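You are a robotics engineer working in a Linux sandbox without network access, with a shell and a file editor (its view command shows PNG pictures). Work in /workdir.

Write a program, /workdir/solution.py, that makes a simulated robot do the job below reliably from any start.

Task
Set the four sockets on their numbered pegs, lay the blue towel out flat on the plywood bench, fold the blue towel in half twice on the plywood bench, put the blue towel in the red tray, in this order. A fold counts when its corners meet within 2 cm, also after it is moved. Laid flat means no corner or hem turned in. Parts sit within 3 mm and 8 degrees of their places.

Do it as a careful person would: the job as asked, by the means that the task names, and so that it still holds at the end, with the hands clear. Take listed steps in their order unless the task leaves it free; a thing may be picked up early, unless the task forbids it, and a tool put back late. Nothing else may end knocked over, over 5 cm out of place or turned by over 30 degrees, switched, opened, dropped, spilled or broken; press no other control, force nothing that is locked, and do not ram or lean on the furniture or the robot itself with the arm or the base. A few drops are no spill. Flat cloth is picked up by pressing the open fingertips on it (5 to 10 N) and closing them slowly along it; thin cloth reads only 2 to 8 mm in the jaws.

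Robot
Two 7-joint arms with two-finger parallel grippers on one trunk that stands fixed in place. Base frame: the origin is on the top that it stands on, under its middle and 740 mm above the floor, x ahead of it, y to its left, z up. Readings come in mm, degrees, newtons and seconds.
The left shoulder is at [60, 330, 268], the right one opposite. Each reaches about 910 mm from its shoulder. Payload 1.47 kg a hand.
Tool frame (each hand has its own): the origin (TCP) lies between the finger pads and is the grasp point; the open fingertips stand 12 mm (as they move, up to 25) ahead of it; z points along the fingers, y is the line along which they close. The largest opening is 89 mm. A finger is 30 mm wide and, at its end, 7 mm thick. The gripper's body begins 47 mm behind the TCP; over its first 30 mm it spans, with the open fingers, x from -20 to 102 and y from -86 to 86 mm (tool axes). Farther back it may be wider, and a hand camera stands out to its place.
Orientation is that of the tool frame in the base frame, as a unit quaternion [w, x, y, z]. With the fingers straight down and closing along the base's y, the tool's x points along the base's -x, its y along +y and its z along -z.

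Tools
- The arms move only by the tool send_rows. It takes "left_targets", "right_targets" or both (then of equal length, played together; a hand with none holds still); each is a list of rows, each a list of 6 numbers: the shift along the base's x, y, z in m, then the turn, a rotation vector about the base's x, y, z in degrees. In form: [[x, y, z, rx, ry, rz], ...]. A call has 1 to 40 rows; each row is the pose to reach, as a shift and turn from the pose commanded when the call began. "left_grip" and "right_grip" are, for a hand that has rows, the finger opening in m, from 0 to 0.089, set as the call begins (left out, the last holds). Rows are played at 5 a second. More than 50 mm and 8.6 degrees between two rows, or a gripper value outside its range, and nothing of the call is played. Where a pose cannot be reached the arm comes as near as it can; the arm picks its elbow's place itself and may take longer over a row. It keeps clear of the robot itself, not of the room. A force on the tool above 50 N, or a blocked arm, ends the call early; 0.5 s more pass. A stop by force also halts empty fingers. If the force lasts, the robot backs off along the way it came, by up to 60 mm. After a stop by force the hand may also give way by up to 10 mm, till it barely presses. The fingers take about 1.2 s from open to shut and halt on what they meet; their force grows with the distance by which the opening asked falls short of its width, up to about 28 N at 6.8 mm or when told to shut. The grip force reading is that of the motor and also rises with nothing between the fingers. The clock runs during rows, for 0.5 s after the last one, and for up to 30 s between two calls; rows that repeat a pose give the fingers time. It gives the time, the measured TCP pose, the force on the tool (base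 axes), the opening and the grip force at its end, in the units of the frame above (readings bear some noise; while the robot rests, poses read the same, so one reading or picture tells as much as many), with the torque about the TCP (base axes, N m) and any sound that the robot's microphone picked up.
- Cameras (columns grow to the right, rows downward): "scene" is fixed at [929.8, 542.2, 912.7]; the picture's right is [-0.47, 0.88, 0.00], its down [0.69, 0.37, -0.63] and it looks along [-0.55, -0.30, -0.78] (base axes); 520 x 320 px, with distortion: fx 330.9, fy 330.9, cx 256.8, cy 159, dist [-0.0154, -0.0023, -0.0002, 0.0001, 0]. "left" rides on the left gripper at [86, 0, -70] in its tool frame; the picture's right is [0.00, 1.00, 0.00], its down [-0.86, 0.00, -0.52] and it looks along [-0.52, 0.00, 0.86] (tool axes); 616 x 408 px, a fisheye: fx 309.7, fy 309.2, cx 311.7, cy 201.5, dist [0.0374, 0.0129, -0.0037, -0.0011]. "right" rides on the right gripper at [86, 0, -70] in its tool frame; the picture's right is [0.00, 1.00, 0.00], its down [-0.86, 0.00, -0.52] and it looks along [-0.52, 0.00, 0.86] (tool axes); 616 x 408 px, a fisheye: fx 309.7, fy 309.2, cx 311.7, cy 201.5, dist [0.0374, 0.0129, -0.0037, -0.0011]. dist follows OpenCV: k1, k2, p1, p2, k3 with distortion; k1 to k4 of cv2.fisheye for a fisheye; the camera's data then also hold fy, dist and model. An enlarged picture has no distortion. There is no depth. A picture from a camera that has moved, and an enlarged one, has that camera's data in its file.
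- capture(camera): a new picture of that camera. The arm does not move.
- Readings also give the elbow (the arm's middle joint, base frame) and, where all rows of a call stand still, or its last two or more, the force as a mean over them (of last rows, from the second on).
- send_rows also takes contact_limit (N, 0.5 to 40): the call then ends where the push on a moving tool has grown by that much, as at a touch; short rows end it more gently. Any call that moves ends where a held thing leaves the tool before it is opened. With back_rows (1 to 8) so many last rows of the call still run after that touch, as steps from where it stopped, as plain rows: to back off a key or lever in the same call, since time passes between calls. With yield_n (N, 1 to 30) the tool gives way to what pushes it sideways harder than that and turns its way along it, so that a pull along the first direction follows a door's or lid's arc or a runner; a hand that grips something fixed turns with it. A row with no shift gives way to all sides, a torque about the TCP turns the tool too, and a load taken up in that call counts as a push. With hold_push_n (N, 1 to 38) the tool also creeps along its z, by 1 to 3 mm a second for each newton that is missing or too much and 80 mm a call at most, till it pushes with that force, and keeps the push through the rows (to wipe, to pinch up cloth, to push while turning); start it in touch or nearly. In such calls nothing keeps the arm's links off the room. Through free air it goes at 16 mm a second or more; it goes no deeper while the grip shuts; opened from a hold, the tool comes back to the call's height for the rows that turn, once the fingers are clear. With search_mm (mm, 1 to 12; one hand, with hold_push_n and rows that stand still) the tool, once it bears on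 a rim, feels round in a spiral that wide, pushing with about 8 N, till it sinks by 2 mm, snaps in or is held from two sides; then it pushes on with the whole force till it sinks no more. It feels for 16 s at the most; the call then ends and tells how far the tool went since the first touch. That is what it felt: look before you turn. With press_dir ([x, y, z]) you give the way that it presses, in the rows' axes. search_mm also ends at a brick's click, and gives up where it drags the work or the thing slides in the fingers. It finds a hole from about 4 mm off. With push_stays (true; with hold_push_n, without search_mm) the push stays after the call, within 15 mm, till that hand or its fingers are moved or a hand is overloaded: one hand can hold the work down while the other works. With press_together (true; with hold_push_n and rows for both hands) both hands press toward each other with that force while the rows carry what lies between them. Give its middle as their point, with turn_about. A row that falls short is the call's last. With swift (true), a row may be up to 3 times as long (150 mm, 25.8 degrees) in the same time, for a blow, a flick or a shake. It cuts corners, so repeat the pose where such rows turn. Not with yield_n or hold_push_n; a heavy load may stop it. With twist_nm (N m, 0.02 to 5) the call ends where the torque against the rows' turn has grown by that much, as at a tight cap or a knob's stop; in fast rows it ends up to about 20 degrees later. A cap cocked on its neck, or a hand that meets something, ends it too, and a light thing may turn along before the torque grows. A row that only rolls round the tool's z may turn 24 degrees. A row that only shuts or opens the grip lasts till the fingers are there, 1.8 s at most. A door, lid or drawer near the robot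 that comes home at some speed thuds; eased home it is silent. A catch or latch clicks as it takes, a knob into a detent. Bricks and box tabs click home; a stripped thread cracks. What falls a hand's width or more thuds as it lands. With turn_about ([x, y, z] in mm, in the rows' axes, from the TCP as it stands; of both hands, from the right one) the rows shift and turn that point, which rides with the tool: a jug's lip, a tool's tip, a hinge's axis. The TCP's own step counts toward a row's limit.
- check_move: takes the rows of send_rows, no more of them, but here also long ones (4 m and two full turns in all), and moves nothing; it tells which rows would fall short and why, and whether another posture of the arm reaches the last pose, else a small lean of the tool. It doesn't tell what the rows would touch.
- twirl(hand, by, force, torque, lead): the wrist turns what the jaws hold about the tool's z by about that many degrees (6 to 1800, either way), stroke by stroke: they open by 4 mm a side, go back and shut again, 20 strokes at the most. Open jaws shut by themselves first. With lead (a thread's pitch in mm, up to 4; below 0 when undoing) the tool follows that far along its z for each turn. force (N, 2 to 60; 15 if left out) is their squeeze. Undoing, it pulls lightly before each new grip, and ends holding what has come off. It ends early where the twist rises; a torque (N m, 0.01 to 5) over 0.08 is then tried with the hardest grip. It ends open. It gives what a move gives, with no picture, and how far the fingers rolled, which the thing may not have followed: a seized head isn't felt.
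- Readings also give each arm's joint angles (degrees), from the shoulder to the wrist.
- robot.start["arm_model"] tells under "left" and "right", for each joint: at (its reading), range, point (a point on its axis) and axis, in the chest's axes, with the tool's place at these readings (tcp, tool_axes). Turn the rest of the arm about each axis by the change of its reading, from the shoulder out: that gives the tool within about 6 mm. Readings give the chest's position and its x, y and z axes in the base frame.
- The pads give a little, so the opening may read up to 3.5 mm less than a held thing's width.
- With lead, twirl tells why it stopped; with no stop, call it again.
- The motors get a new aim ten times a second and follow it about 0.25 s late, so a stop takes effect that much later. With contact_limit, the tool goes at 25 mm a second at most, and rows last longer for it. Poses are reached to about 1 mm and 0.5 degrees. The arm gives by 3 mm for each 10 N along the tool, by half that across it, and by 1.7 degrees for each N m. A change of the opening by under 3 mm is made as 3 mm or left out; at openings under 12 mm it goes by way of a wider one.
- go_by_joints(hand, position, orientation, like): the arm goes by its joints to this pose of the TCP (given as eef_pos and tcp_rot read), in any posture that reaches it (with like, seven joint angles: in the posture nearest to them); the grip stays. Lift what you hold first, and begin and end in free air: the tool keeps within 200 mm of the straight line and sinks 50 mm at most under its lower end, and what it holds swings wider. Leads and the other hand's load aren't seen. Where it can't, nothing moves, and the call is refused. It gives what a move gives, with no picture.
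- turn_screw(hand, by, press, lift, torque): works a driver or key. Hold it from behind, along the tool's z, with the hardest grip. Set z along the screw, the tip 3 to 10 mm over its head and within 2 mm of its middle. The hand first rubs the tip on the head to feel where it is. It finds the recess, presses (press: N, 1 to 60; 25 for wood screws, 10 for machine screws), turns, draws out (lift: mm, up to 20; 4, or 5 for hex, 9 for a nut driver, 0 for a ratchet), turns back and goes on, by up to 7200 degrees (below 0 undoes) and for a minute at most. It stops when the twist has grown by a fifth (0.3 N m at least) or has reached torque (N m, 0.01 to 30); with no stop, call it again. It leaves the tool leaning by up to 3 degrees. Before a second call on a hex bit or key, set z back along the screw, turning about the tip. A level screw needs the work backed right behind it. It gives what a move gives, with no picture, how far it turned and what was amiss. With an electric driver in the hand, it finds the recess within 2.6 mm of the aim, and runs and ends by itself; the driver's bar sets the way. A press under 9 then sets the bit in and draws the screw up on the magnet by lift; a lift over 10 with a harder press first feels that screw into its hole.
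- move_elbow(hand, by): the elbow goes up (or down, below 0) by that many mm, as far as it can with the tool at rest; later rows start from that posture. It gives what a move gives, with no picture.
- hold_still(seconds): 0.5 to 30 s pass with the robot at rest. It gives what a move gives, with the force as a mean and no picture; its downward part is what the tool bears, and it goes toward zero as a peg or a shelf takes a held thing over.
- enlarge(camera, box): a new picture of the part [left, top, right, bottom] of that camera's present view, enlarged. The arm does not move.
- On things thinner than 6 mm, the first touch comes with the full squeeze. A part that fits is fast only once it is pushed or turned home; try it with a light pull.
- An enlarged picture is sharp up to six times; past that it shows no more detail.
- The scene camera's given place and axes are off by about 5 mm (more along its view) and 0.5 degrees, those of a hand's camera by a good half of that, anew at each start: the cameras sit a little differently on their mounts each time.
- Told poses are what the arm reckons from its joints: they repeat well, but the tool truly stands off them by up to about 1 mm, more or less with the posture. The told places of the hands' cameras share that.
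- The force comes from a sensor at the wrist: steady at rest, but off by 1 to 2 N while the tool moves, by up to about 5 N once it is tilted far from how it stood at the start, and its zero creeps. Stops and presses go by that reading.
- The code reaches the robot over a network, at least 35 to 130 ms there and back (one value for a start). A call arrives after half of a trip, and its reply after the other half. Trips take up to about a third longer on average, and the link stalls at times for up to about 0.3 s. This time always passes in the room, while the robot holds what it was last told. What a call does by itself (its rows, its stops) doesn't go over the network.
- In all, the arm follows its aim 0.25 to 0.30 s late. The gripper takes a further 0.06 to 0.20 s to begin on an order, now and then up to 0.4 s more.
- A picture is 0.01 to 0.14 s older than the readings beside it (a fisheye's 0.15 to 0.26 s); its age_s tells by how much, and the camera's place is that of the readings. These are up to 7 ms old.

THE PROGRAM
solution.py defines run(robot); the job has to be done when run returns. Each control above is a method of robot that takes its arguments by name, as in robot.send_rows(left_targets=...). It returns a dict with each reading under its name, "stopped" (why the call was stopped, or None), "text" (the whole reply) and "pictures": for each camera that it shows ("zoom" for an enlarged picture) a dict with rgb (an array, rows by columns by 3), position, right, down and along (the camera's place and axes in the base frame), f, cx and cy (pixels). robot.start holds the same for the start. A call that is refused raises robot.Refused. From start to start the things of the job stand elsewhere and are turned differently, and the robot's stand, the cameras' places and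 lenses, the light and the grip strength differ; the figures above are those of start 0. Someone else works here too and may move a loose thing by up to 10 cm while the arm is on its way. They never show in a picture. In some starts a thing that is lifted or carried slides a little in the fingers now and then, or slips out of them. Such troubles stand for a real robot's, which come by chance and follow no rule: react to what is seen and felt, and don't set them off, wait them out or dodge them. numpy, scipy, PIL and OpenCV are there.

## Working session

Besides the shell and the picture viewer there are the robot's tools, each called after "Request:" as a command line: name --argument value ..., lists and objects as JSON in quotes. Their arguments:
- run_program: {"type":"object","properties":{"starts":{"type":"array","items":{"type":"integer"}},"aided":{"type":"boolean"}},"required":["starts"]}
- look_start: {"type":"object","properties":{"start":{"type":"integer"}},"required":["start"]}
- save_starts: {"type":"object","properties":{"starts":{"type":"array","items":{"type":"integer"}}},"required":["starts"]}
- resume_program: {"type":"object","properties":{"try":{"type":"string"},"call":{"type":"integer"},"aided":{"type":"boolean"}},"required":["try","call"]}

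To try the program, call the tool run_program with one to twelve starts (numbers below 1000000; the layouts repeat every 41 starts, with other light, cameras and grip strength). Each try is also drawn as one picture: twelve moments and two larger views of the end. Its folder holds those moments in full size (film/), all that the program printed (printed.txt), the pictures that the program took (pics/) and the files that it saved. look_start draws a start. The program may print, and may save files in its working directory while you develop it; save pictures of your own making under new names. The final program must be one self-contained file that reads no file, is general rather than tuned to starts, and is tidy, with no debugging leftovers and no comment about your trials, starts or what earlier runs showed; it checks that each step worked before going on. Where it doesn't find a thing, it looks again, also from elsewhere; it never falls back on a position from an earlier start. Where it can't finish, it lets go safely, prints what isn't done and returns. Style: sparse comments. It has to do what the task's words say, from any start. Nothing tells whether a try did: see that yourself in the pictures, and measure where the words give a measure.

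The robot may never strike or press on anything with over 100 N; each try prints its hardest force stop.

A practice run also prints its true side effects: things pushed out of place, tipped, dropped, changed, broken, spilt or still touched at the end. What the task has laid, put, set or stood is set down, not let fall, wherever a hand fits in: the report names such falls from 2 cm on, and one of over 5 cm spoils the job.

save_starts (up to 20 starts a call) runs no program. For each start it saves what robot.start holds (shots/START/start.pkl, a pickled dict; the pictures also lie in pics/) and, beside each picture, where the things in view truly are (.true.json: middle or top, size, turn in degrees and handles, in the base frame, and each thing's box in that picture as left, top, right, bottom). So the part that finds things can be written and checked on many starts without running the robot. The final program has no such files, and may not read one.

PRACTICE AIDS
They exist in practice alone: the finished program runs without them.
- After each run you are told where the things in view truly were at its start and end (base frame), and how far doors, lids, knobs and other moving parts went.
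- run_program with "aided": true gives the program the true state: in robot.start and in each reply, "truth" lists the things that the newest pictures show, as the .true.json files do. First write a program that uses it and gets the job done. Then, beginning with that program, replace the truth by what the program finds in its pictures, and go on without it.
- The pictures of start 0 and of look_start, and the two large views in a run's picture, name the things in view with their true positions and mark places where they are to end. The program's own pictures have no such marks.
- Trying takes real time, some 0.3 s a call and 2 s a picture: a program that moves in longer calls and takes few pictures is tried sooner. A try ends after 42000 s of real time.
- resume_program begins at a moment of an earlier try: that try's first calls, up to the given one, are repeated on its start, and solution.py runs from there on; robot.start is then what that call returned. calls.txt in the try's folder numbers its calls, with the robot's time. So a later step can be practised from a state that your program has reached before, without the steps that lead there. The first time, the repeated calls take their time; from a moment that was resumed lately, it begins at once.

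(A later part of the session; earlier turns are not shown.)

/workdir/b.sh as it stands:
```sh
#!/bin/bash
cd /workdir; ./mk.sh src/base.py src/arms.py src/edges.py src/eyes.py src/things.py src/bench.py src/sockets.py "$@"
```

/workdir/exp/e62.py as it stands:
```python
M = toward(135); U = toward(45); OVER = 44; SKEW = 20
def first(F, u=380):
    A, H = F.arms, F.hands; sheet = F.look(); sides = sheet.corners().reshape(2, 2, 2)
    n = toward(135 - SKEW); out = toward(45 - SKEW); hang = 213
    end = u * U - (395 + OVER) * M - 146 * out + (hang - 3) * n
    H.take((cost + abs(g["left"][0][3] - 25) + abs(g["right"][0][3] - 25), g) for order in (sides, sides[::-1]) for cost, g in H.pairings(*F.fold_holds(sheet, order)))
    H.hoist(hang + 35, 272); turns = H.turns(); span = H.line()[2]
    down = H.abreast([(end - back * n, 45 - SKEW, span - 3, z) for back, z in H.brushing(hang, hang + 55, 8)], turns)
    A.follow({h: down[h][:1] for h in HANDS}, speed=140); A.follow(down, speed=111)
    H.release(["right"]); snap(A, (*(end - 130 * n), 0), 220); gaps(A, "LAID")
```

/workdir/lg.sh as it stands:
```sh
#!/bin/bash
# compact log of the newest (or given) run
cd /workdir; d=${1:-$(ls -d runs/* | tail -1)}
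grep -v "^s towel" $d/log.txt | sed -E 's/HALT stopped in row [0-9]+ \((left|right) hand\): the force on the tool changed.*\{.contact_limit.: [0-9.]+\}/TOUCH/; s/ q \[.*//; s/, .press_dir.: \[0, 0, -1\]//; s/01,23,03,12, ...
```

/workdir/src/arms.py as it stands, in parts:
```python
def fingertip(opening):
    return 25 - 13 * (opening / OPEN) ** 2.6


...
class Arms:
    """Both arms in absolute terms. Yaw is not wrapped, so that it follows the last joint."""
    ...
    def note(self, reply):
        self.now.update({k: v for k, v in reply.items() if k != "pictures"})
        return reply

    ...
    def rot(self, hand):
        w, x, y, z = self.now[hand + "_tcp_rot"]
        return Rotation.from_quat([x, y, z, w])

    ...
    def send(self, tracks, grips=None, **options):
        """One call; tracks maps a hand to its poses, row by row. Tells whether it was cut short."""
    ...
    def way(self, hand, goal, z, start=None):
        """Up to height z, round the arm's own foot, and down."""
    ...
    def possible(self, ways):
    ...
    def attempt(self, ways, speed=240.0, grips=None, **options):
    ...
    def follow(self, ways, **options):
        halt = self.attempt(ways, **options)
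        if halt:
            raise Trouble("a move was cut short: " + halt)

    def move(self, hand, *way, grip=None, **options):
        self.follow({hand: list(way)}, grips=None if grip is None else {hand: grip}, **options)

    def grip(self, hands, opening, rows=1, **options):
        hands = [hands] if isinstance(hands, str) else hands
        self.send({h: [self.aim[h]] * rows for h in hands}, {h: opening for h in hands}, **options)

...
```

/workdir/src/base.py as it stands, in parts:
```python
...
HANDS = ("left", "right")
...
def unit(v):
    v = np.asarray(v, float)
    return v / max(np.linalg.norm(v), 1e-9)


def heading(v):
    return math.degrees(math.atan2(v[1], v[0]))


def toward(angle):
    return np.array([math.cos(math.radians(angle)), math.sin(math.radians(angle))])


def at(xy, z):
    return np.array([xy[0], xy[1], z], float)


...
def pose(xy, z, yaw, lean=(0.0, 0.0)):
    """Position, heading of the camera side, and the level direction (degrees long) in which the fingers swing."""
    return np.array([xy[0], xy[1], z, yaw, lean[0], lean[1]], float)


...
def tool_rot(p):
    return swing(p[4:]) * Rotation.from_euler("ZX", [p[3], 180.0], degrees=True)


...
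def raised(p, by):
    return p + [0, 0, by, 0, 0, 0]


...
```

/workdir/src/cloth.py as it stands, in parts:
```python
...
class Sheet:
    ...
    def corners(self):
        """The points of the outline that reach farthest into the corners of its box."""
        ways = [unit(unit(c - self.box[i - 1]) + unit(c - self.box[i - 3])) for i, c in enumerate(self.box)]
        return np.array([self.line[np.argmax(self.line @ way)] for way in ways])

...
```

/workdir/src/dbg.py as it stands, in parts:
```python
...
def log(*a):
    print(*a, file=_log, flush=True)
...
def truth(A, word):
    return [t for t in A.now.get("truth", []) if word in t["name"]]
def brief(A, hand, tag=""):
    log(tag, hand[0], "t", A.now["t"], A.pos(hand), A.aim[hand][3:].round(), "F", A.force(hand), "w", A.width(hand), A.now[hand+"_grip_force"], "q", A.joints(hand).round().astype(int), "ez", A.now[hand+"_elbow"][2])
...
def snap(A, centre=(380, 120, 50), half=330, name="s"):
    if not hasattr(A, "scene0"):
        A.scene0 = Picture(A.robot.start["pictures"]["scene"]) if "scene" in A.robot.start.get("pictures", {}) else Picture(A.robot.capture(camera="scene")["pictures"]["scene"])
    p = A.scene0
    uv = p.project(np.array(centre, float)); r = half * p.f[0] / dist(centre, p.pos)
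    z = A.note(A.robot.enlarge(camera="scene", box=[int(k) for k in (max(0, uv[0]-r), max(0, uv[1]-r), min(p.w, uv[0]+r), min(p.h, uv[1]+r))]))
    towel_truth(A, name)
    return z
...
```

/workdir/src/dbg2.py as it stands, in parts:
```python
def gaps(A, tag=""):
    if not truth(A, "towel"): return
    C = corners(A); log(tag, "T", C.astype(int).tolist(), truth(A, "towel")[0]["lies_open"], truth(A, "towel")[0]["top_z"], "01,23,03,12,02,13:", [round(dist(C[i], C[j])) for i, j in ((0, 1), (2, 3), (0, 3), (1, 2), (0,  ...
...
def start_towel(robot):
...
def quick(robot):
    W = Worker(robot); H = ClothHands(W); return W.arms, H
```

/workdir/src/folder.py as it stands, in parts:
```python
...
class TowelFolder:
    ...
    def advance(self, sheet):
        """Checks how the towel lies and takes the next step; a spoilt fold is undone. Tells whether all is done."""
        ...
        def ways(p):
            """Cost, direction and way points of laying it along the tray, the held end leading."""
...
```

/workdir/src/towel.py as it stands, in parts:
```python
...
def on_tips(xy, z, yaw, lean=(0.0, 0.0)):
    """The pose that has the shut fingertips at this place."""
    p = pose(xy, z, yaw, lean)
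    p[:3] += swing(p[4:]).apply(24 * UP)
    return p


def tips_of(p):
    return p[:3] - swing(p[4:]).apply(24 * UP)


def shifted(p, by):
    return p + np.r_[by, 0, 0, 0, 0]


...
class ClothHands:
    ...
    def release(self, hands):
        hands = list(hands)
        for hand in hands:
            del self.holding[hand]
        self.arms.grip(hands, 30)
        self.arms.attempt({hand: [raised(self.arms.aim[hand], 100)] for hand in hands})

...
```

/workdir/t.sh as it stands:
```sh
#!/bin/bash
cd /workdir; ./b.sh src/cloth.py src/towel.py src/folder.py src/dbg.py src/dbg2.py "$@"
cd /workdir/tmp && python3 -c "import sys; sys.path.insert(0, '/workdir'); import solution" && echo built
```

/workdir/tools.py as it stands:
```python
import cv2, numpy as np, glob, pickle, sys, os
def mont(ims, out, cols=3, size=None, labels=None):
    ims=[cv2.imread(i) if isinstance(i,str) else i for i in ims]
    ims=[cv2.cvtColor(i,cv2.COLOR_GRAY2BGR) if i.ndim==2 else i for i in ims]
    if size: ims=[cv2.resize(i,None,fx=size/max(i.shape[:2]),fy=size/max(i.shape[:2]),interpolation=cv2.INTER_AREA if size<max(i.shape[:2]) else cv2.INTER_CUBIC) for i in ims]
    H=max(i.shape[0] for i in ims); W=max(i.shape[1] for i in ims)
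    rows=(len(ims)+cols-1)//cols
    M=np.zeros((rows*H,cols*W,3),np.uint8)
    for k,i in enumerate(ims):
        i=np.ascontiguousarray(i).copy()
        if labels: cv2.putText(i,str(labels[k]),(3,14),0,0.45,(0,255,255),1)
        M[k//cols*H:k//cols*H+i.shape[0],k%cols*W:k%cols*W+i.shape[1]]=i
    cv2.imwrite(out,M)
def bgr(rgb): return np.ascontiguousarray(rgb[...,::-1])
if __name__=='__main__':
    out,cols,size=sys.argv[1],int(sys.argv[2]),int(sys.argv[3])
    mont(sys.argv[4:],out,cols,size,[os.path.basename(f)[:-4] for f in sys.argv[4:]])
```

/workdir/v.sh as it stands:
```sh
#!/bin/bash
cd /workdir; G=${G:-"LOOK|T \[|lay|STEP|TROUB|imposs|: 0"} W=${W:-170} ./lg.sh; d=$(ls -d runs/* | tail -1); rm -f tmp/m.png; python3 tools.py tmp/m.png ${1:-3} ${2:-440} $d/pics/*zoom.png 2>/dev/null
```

```bash
cd /workdir && G="^ *(T|HANG|LAID) |TROUB|imposs|: 0" ./v.sh 2 500; tail -1 runs/096_start7/calls.txt
```

```text
 T [[593, 60, 2], [328, 429, 1], [84, 262, 1], [355, -102, 1]] 0.99 8.0 [454, 454, 288, 296, 548, 532]
 {'left': 0, 'right': 0} l t 407.5 [443.2 232.9 26. ] [34. 0. -0.] F [-1.9 1. 8.6] w 4.8 2.6
 {'left': 0, 'right': 0} r t 407.5 [232.6 88.8 26.3] [34. 0. 0.] F [-0.4 -1.7 7.9] w 2.5 25.4
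 HANG T [[467, 242, 30], [454, 244, 30], [212, 76, 28], [224, 83, 30]] 0.05 257.0 [13, 14, 290, 295, 304, 281]
LAID T [[581, -37, -20], [570, -34, -28], [308, -167, 1], [319, -162, 3]] 0.5 20.0 [14, 12, 291, 295, 303, 283]
275 425.2 s enlarge
```

View /workdir/tmp/m.png

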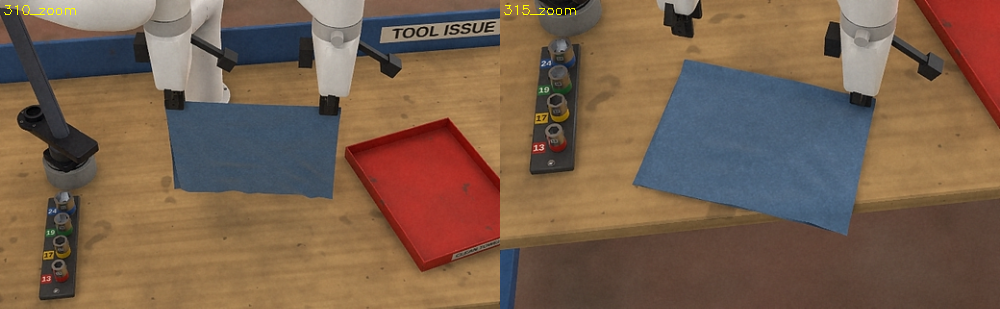

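```bash
cd /workdir && grep " l t " runs/096_start7/log.txt | tail -4 | sed -E 's/.* l t/l t/; s/q \[.*//'; cat >> exp/e62.py <<'E'
def jaw(lower, opening, yaw, lean):
    """The pose that has the lower fingertip at this point."""
    p = pose(lower, lower[2], yaw, lean); rot = tool_rot(p)
    p[:3] += rot.apply([0, np.sign(rot.apply([0, 1, 0])[2]) * opening / 2, -fingertip(opening)])
    return p
def second(A, H, lam=58, alpha=10, tilt=45, arc=0.8, short=0):
    A.note(A.robot.capture(camera="scene")); C = corners(A)
    n = toward(135 - SKEW); out = toward(45 - SKEW); sense = 1
    near = C[0, :2] - 4 * M; far = C[2, :2]; mid = (near + far) / 2
    g = heading(n) + alpha; lean = lam * toward(g); yaw = g - 270
    tip = near - 19 * out + 21 * n; log("tip outside", -395 - tip @ M)
    look = lambda: (snap(A, (*(mid + 70 * n), 30), 200), gaps(A, "   S"))
    A.move("right", jaw(at(tip - 60 * M, 120), 80, yaw, 0.3 * lean), jaw(at(tip - 60 * M, -48), 80, yaw, lean), grip=80)
    A.move("right", jaw(at(tip + 3 * M, -48), 80, yaw, lean), speed=100); look()
    A.move("right", jaw(at(tip, 6), 80, yaw, lean), speed=80)
    for o in (60, 40, 20, 0): A.send({"right": [jaw(at(tip, 6), o, yaw, lean)]}, {"right": o})
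    look()
    k0 = A.aim["left"]; kt = tips_of(k0); ways = {"left": [], "right": []}
    for th in range(30, 181, 30):
        c, s = toward(th)
        def place(xy): r = (xy - mid) @ out; return xy - r * (1 - c) * out, 14 + arc * r * s
        ways["left"].append(on_tips(*place(kt[:2]), k0[3] - th, -tilt * s * n))
        ways["right"].append(on_tips(*place(tip), yaw + th * (1 - alpha / 90), lam * toward(heading(n) + alpha * c)))
    log("possible", A.possible(ways))
    for i in range(0, 6, 2):
        A.follow({h: ways[h][i:i + 2] for h in HANDS}, speed=100); look(); brief(A, "left"); brief(A, "right")
    p = A.aim["right"]; low = tips_of(p)
    A.send({"right": [jaw(low, 24, p[3], p[4:])]}, {"right": 24})
    A.move("right", shifted(A.aim["right"], -45 * unit(p[4:])), speed=60)
    A.move("right", raised(A.aim["right"], 100))
    H.holding["left"] = None; H.release(["left"]); look()
E
cat > exp/p.py <<'E'
def run(robot):
    second(*quick(robot))
E
./t.sh exp/e30.py exp/e60.py exp/e62.py exp/p.py
```

```text
l t 399.1 [442.2 233.   25.8] [34.  0. -0.] F [-1.5  0.6  6.5] w 35.9 0.7 
l t 401.9 [443.2 232.9  26. ] [34.  0. -0.] F [-2.   1.3  8.8] w 4.8 2.8 
l t 407.5 [443.2 232.9  26. ] [34.  0. -0.] F [-1.9  1.   8.6] w 4.8 2.6 
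l t 412.1 [443.6 234.9 268.3] [34. -0.  0.] F [-1.7 -0.2 -0.6] w 2.5 25.1 
built
```

Request:
resume_program --try "096_start7" --call 275 --aided true

```text
start 7: the program ran to its end; ended at 461 s after 25 calls; force stops 0; side effects: none; picture: runs/097_start7/film.png
truly, at the start (base frame, mm): thirteen millimetre socket middle [75.0, 16.0, 19.0], turned 43.0 degrees; seventeen millimetre socket middle [285.0, -185.0, 19.0], turned -86.0 degrees; nineteen millimetre socket middle [129.0, 147.0, 19.0], turned 145.0 degrees; twenty-four millimetre socket middle [236.0, -88.0, 19.0], turned -150.0 degrees; blue towel middle [381.0, 144.0, 16.0], its own corners [[342.0, 88.0, 1.0], [489.0, 168.0, 1.0], [450.0, 202.0, 24.0], [233.0, 94.0, 1.0]], 26% lying open; plywood bench top [318.0, 247.0, 0.0], turned 45.0 degrees; red tray top [602.0, 400.0, 4.0], turned 60.0 degrees; red tray middle [602.0, 400.0, 15.0], turned 60.0 degrees
truly, at the end (base frame, mm): thirteen millimetre socket middle [188.0, -191.0, 31.0], turned 44.0 degrees; seventeen millimetre socket middle [151.0, -154.0, 31.0], turned -44.0 degrees; nineteen millimetre socket middle [115.0, -117.0, 31.0], turned -137.0 degrees; twenty-four millimetre socket middle [78.0, -81.0, 31.0], turned -136.0 degrees; blue towel middle [325.0, -33.0, 5.0], its own corners [[296.0, -159.0, 1.0], [307.0, -160.0, 9.0], [308.0, -161.0, 1.0], [319.0, -156.0, 3.0]], 26% lying open; plywood bench top [318.0, 247.0, 0.0], turned 45.0 degrees; red tray top [602.0, 400.0, 4.0], turned 60.0 degrees
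```

```bash
cd /workdir && G="^ *(T|S) |TROUB|poss|: 0|tip|HALT" ./v.sh 3 500
```

```text
tip outside 19.76006301359456
 S T [[581, -37, -20], [570, -34, -28], [308, -167, 1], [319, -162, 3]] 0.5 20.0 [14, 12, 291, 295, 303, 283]
 {'right': 0} r t 442.9 [570.5 -46.3 18.2] [-145. -33. 48.] F [-0.3 -0.8 0.5] w 2.9 24.5
 S T [[583, -39, 20], [574, -40, 17], [308, -167, 1], [319, -162, 3]] 0.5 20.0 [10, 12, 292, 295, 304, 283]
 impossible {'left': '[ 240.3 32. 38. -155.8 0. -0. ]', 'right': '[ 322.2 -160.8 26.7 15. -15. 56. ]'} row 7: the arm would meet the robot's body; short by 7.0 mm and 41.
possible False
 S T [[510, -66, 130], [508, -66, 122], [314, -163, 1], [325, -157, 3]] 0.39 130.0 [8, 13, 242, 248, 254, 236]
 S T [[376, -131, 128], [378, -127, 123], [312, -163, 1], [323, -158, 3]] 0.27 128.0 [7, 12, 138, 143, 146, 136]
 S T [[310, -164, 26], [311, -159, 25], [312, -163, 1], [322, -158, 3]] 0.25 26.0 [5, 11, 27, 24, 25, 25]
 S T [[296, -159, 1], [307, -160, 9], [308, -161, 1], [319, -156, 3]] 0.26 26.0 [14, 12, 23, 8, 12, 14]
```

View /workdir/tmp/m.png

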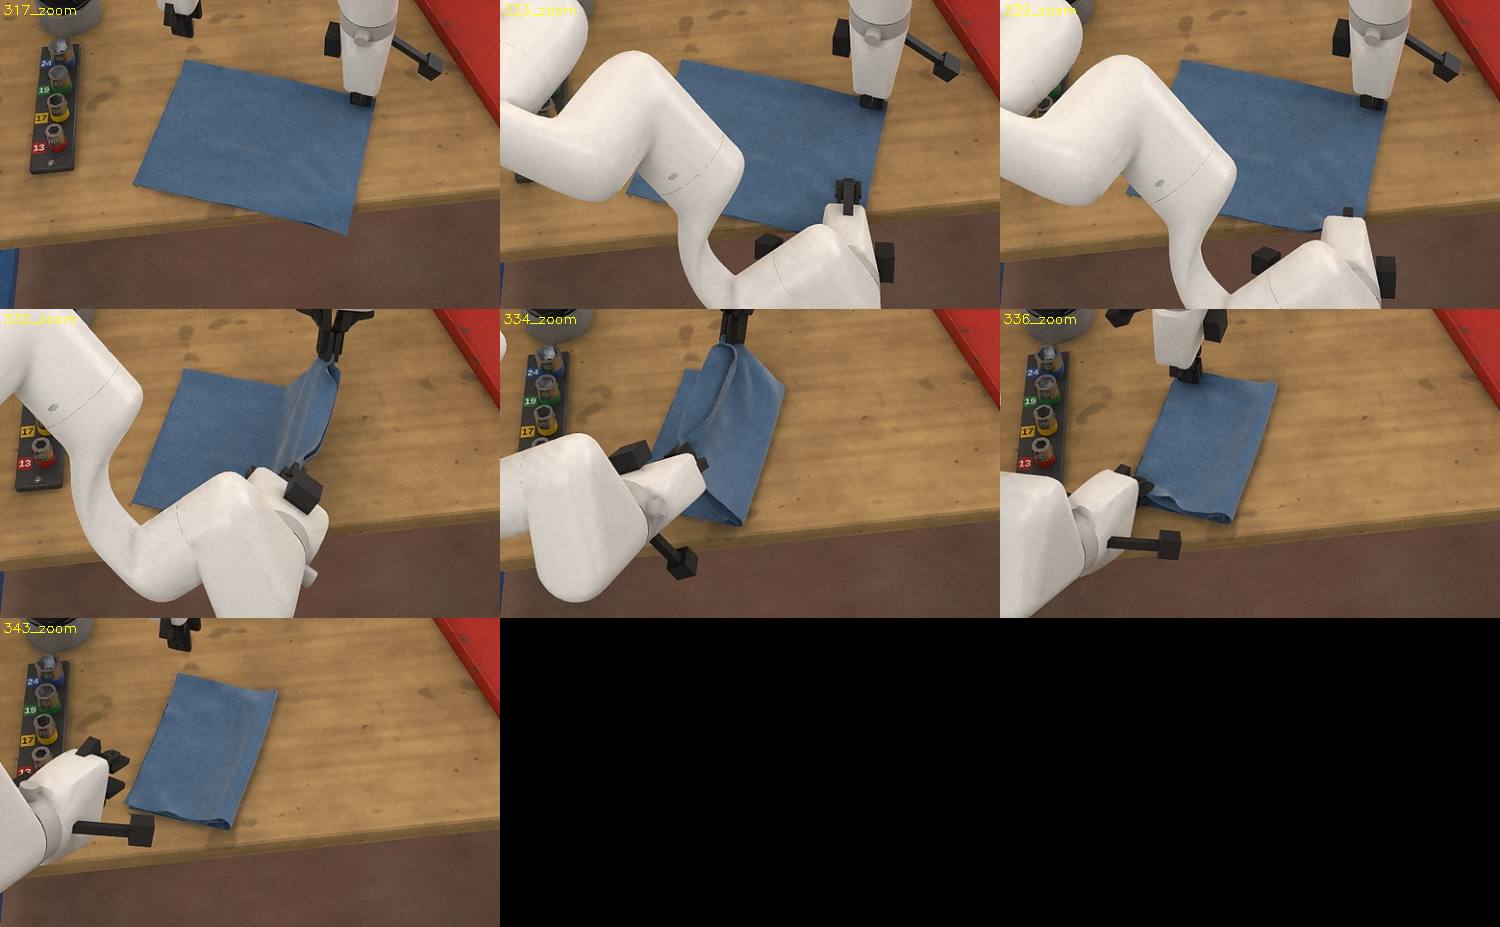

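```bash
cd /workdir && tail -1 runs/097_start7/calls.txt; cat >> exp/e62.py <<'E'
_mv = Arms.move
def _mv2(self, hand, *way, **o):
    if o.get("speed") == 100 and len(way) > 4:
        for i, p in enumerate(way):
            _mv(self, hand, p, **o)
            if i in (0, 2, len(way) - 1): snap(self, (*((p + way[0]) / 2)[:2], p[2] / 2), 170); gaps(self, f"   S D{i}")
    else: _mv(self, hand, *way, **o)
Arms.move = _mv2
def twice(F, sign):
    A = F.arms; A.note(A.robot.capture(camera="scene")); t = truth(A, "towel")[0]
    F.near = np.array(t["centre"][:2]); F.creases = [sign * toward(115), toward(25)]; F.axis = toward(115)
E
cat > exp/p.py <<'E'
def run(robot):
    F = start_towel(robot); twice(F, SIGN)
    F.advance(F.look()); snap(F.arms, (*F.near, 0), 170); F.look()
E
echo "SIGN = -1" > exp/q.py; ./t.sh exp/e30.py exp/e60.py exp/e62.py exp/p.py exp/q.py
```

```text
300 461.3 s enlarge
built
```

Request:
resume_program --try "097_start7" --call 300 --aided true

```text
start 7: the program ran to its end; ended at 531 s after 51 calls; force stops 0; side effects: none; picture: runs/098_start7/film.png
truly, at the start (base frame, mm): thirteen millimetre socket middle [75.0, 16.0, 19.0], turned 43.0 degrees; seventeen millimetre socket middle [285.0, -185.0, 19.0], turned -86.0 degrees; nineteen millimetre socket middle [129.0, 147.0, 19.0], turned 145.0 degrees; twenty-four millimetre socket middle [236.0, -88.0, 19.0], turned -150.0 degrees; blue towel middle [381.0, 144.0, 16.0], its own corners [[342.0, 88.0, 1.0], [489.0, 168.0, 1.0], [450.0, 202.0, 24.0], [233.0, 94.0, 1.0]], 26% lying open; plywood bench top [318.0, 247.0, 0.0], turned 45.0 degrees; red tray top [602.0, 400.0, 4.0], turned 60.0 degrees; red tray middle [602.0, 400.0, 15.0], turned 60.0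 degrees
truly, at the end (base frame, mm): thirteen millimetre socket middle [188.0, -191.0, 31.0], turned 44.0 degrees; seventeen millimetre socket middle [151.0, -154.0, 31.0], turned -44.0 degrees; nineteen millimetre socket middle [115.0, -117.0, 31.0], turned -137.0 degrees; twenty-four millimetre socket middle [78.0, -81.0, 31.0], turned -136.0 degrees; blue towel middle [614.0, 393.0, 9.0], its own corners [[669.0, 276.0, 9.0], [678.0, 282.0, 20.0], [668.0, 296.0, 5.0], [679.0, 295.0, 9.0]], 26% lying open; plywood bench top [318.0, 247.0, 0.0], turned 45.0 degrees; red tray top [602.0, 400.0, 4.0], turned 60.0 degrees; red tray middle [602.0, 400.0, 15.0], turned 60.0 degrees
```

```bash
cd /workdir && G="^ *(T|S) |TROUB|poss|: 0|LOOK" ./v.sh 4 400; echo "SIGN = 1" > exp/q.py; ./t.sh exp/e30.py exp/e60.py exp/e62.py exp/p.py exp/q.py
```

```text
[472.9 #1] LOOK Sheet(area 25.3 box 235x150 hid 0 ([ 434. -111.] a84 f4) ([340. 103.] a89 f3) ([210. 38.] a90 f3) ([ 307. -160.] a90 f7)) misfit [143, 62, 8] faults [17.1
 T [[296, -159, 1], [307, -160, 9], [308, -161, 1], [319, -156, 3]] 0.26 26.0 [14, 12, 23, 8, 12, 14]
 {'left': 0} l t 503.6 [353.1 -98.7 28.2] [25. -1. 3.] F [ 0.1 -0.7 3.3] w 8.0 14.6
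 S D0 T [[388, 440, 227], [399, 447, 237], [399, 449, 216], [400, 459, 224]] 0.07 245.0 [16, 13, 23, 21, 18, 18]
 S D2 T [[544, 350, 140], [555, 357, 149], [553, 360, 126], [556, 370, 136]] 0.18 156.0 [16, 14, 24, 23, 19, 18]
 S D5 T [[628, 305, 19], [636, 310, 32], [653, 317, 12], [642, 322, 19]] 0.23 39.0 [16, 14, 22, 27, 29, 19]
[531.0 #4] LOOK Sheet(area 25.7 box 234x156 hid 0 ([681. 282.] a83 f14) ([746. 403.] a83 f6) ([541. 510.] a87 f4) ([478. 376.] a86 f4)) misfit [142, 59, 6] faults [17. 17
 T [[669, 276, 9], [678, 282, 20], [668, 296, 5], [679, 295, 9]] 0.26 27.0 [15, 12, 21, 23, 20, 17]
built
```

Request:
resume_program --try "097_start7" --call 300 --aided true

```text
start 7: the program ran to its end; ended at 542 s after 54 calls; force stops 0; side effects: none; picture: runs/099_start7/film.png
truly, at the start (base frame, mm): thirteen millimetre socket middle [75.0, 16.0, 19.0], turned 43.0 degrees; seventeen millimetre socket middle [285.0, -185.0, 19.0], turned -86.0 degrees; nineteen millimetre socket middle [129.0, 147.0, 19.0], turned 145.0 degrees; twenty-four millimetre socket middle [236.0, -88.0, 19.0], turned -150.0 degrees; blue towel middle [381.0, 144.0, 16.0], its own corners [[342.0, 88.0, 1.0], [489.0, 168.0, 1.0], [450.0, 202.0, 24.0], [233.0, 94.0, 1.0]], 26% lying open; plywood bench top [318.0, 247.0, 0.0], turned 45.0 degrees; red tray top [602.0, 400.0, 4.0], turned 60.0 degrees; red tray middle [602.0, 400.0, 15.0], turned 60.0 degrees
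truly, at the end (base frame, mm): thirteen millimetre socket middle [188.0, -191.0, 31.0], turned 44.0 degrees; seventeen millimetre socket middle [151.0, -154.0, 31.0], turned -44.0 degrees; nineteen millimetre socket middle [115.0, -117.0, 31.0], turned -137.0 degrees; twenty-four millimetre socket middle [78.0, -81.0, 31.0], turned -136.0 degrees; blue towel middle [590.0, 411.0, 9.0], its own corners [[635.0, 286.0, 5.0], [657.0, 301.0, 9.0], [658.0, 306.0, 5.0], [650.0, 303.0, 5.0]], 27% lying open; plywood bench top [318.0, 247.0, 0.0], turned 45.0 degrees; red tray top [602.0, 400.0, 4.0], turned 60.0 degrees; red tray middle [602.0, 400.0, 15.0], turned 60.0 degrees
```

```bash
cd /workdir && G="^ *(T|S) |TROUB|poss|: 0|LOOK" ./v.sh 4 400; python3 tools.py tmp/m.png 4 400 runs/09[89]_start7/pics/*zoom.png
```

```text
[473.7 #1] LOOK Sheet(area 25.3 box 236x150 hid 0 ([ 436. -109.] a84 f6) ([340. 103.] a89 f3) ([211. 39.] a90 f4) ([ 307. -159.] a90 f7)) misfit [143, 61, 8] faults [17. 
 T [[296, -159, 1], [307, -160, 9], [308, -161, 1], [319, -156, 3]] 0.26 26.0 [14, 12, 23, 8, 12, 14]
 impossible {'left': '[ 282.5 57.7 24. -154.7 -0. -0. ]'} row 4: the arm would meet the robot's body; short by 12.0 mm and 32.0 
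 {'left': 0} l t 508.0 [291.6 35.9 28. ] [25. 1. -3.] F [-1.2 1.4 5.5] w 8.4 12.7
 S D0 T [[767, 244, 32], [788, 256, 27], [774, 276, 18], [771, 271, 28]] 0.07 244.0 [25, 12, 28, 26, 36, 23]
 S D2 T [[711, 250, 13], [730, 264, 8], [725, 273, 8], [723, 267, 12]] 0.19 155.0 [24, 7, 21, 10, 27, 9]
 S D5 T [[654, 270, 5], [678, 284, 9], [678, 289, 5], [670, 287, 5]] 0.24 39.0 [28, 8, 23, 6, 31, 9]
[541.7 #4] LOOK Sheet(area 26.6 box 233x164 hid 0 ([635. 292.] a99 f8) ([725. 425.] a85 f6) ([522. 531.] a92 f3) ([452. 406.] a89 f2)) misfit [142, 57, 10] faults [17.4 1
 T [[635, 286, 5], [657, 301, 9], [658, 306, 5], [650, 303, 5]] 0.27 29.0 [27, 9, 23, 6, 30, 8]
```

View /workdir/tmp/m.png

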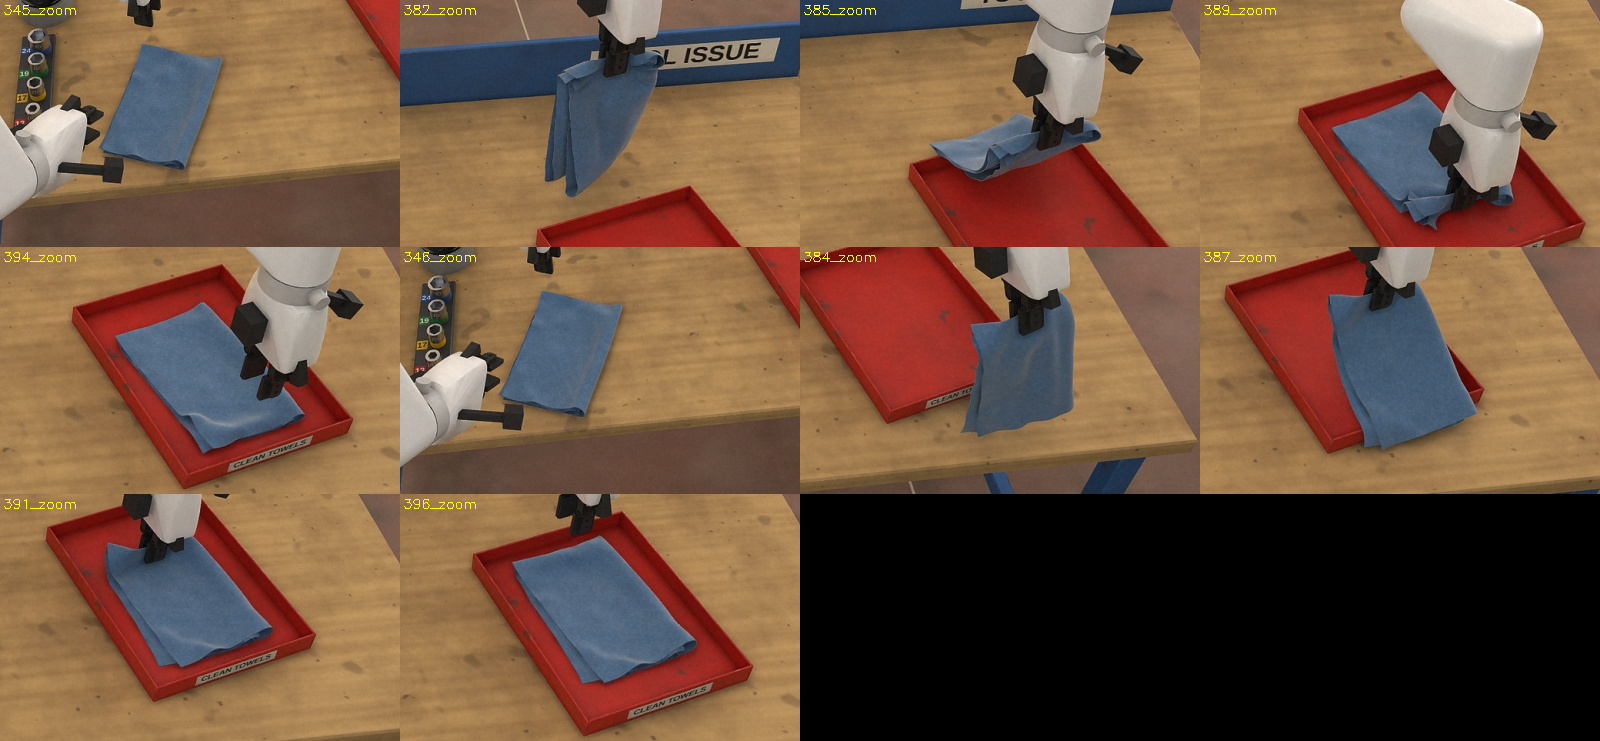

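```bash
cd /workdir && cat > exp/q.py <<'E'
def run(robot):
    A, H = quick(robot); hand = "left"; p = A.aim[hand]; n = toward(-30); side = toward(-120)
    def look(t): snap(A, (*(p[:2] + 30 * side + 20 * n), 10), 70); gaps(A, "   S " + t)
    look("start")
    q = on_tips(tips_of(p)[:2], 6, p[3])
    A.move(hand, raised(shifted(q, 14 * n), 18), q, speed=60); look("back")
    A.grip(hand, 40); A.move(hand, raised(q, 40)); look("open")
    for d in (52, 0):
        A.move(hand, raised(shifted(q, d * side + 14 * n), 32), grip=12)
        A.attempt({hand: [raised(A.aim[hand], -45)]}, contact_limit=6); A.move(hand, raised(A.aim[hand], 50)); look("pat")
E
./t.sh exp/q.py
```

```text
built
```

Request:
resume_program --try "098_start7" --call 351 --aided true

```text
start 7: the program ran to its end; ended at 547 s after 15 calls; force stops 0; side effects: none; picture: runs/100_start7/film.png
truly, at the start (base frame, mm): thirteen millimetre socket middle [75.0, 16.0, 19.0], turned 43.0 degrees; seventeen millimetre socket middle [285.0, -185.0, 19.0], turned -86.0 degrees; nineteen millimetre socket middle [129.0, 147.0, 19.0], turned 145.0 degrees; twenty-four millimetre socket middle [236.0, -88.0, 19.0], turned -150.0 degrees; blue towel middle [381.0, 144.0, 16.0], its own corners [[342.0, 88.0, 1.0], [489.0, 168.0, 1.0], [450.0, 202.0, 24.0], [233.0, 94.0, 1.0]], 26% lying open; plywood bench top [318.0, 247.0, 0.0], turned 45.0 degrees; red tray top [602.0, 400.0, 4.0], turned 60.0 degrees; red tray middle [602.0, 400.0, 15.0], turned 60.0 degrees
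truly, at the end (base frame, mm): thirteen millimetre socket middle [188.0, -191.0, 31.0], turned 44.0 degrees; seventeen millimetre socket middle [151.0, -154.0, 31.0], turned -44.0 degrees; nineteen millimetre socket middle [115.0, -117.0, 31.0], turned -137.0 degrees; twenty-four millimetre socket middle [78.0, -81.0, 31.0], turned -136.0 degrees; blue towel middle [612.0, 393.0, 9.0], its own corners [[665.0, 275.0, 7.0], [674.0, 280.0, 20.0], [667.0, 294.0, 5.0], [676.0, 293.0, 9.0]], 26% lying open; plywood bench top [318.0, 247.0, 0.0], turned 45.0 degrees; red tray top [602.0, 400.0, 4.0], turned 60.0 degrees; red tray middle [602.0, 400.0, 15.0], turned 60.0 degrees
```

```bash
cd /workdir && grep enlarge runs/098_start7/calls.txt | tail -3
```

```text
338 518.0 s enlarge
342 522.1 s enlarge
347 527.9 s enlarge
```

Request:
resume_program --try "098_start7" --call 342 --aided true

```text
start 7: the program ran to its end; ended at 536 s after 15 calls; force stops 0; side effects: none; picture: runs/101_start7/film.png
truly, at the start (base frame, mm): thirteen millimetre socket middle [75.0, 16.0, 19.0], turned 43.0 degrees; seventeen millimetre socket middle [285.0, -185.0, 19.0], turned -86.0 degrees; nineteen millimetre socket middle [129.0, 147.0, 19.0], turned 145.0 degrees; twenty-four millimetre socket middle [236.0, -88.0, 19.0], turned -150.0 degrees; blue towel middle [381.0, 144.0, 16.0], its own corners [[342.0, 88.0, 1.0], [489.0, 168.0, 1.0], [450.0, 202.0, 24.0], [233.0, 94.0, 1.0]], 26% lying open; plywood bench top [318.0, 247.0, 0.0], turned 45.0 degrees; red tray top [602.0, 400.0, 4.0], turned 60.0 degrees; red tray middle [602.0, 400.0, 15.0], turned 60.0 degrees
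truly, at the end (base frame, mm): thirteen millimetre socket middle [188.0, -191.0, 31.0], turned 44.0 degrees; seventeen millimetre socket middle [151.0, -154.0, 31.0], turned -44.0 degrees; nineteen millimetre socket middle [115.0, -117.0, 31.0], turned -137.0 degrees; twenty-four millimetre socket middle [78.0, -81.0, 31.0], turned -136.0 degrees; blue towel middle [587.0, 410.0, 9.0], its own corners [[639.0, 288.0, 5.0], [645.0, 296.0, 10.0], [656.0, 309.0, 5.0], [655.0, 309.0, 7.0]], 26% lying open; plywood bench top [318.0, 247.0, 0.0], turned 45.0 degrees; red tray top [602.0, 400.0, 4.0], turned 60.0 degrees; red tray middle [602.0, 400.0, 15.0], turned 60.0 degrees
```

```bash
cd /workdir && G="^ *(T|S) |TROUB|poss|: 0|LOOK" ./v.sh 5 320
```

```text
 S start T [[628, 305, 20], [635, 310, 32], [652, 316, 12], [642, 322, 20]] 0.23 39.0 [15, 14, 22, 27, 28, 18]
 S back T [[628, 305, 19], [636, 310, 30], [656, 316, 13], [645, 323, 19]] 0.22 36.0 [14, 14, 25, 27, 31, 19]
 S open T [[643, 293, 5], [648, 301, 15], [657, 311, 5], [654, 315, 9]] 0.25 28.0 [14, 6, 25, 17, 23, 16]
 S pat T [[642, 290, 5], [648, 298, 10], [658, 309, 5], [656, 311, 7]] 0.26 28.0 [11, 3, 25, 16, 25, 16]
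 S pat T [[639, 288, 5], [645, 296, 10], [656, 309, 5], [655, 309, 7]] 0.26 26.0 [11, 2, 26, 18, 27, 17]
```

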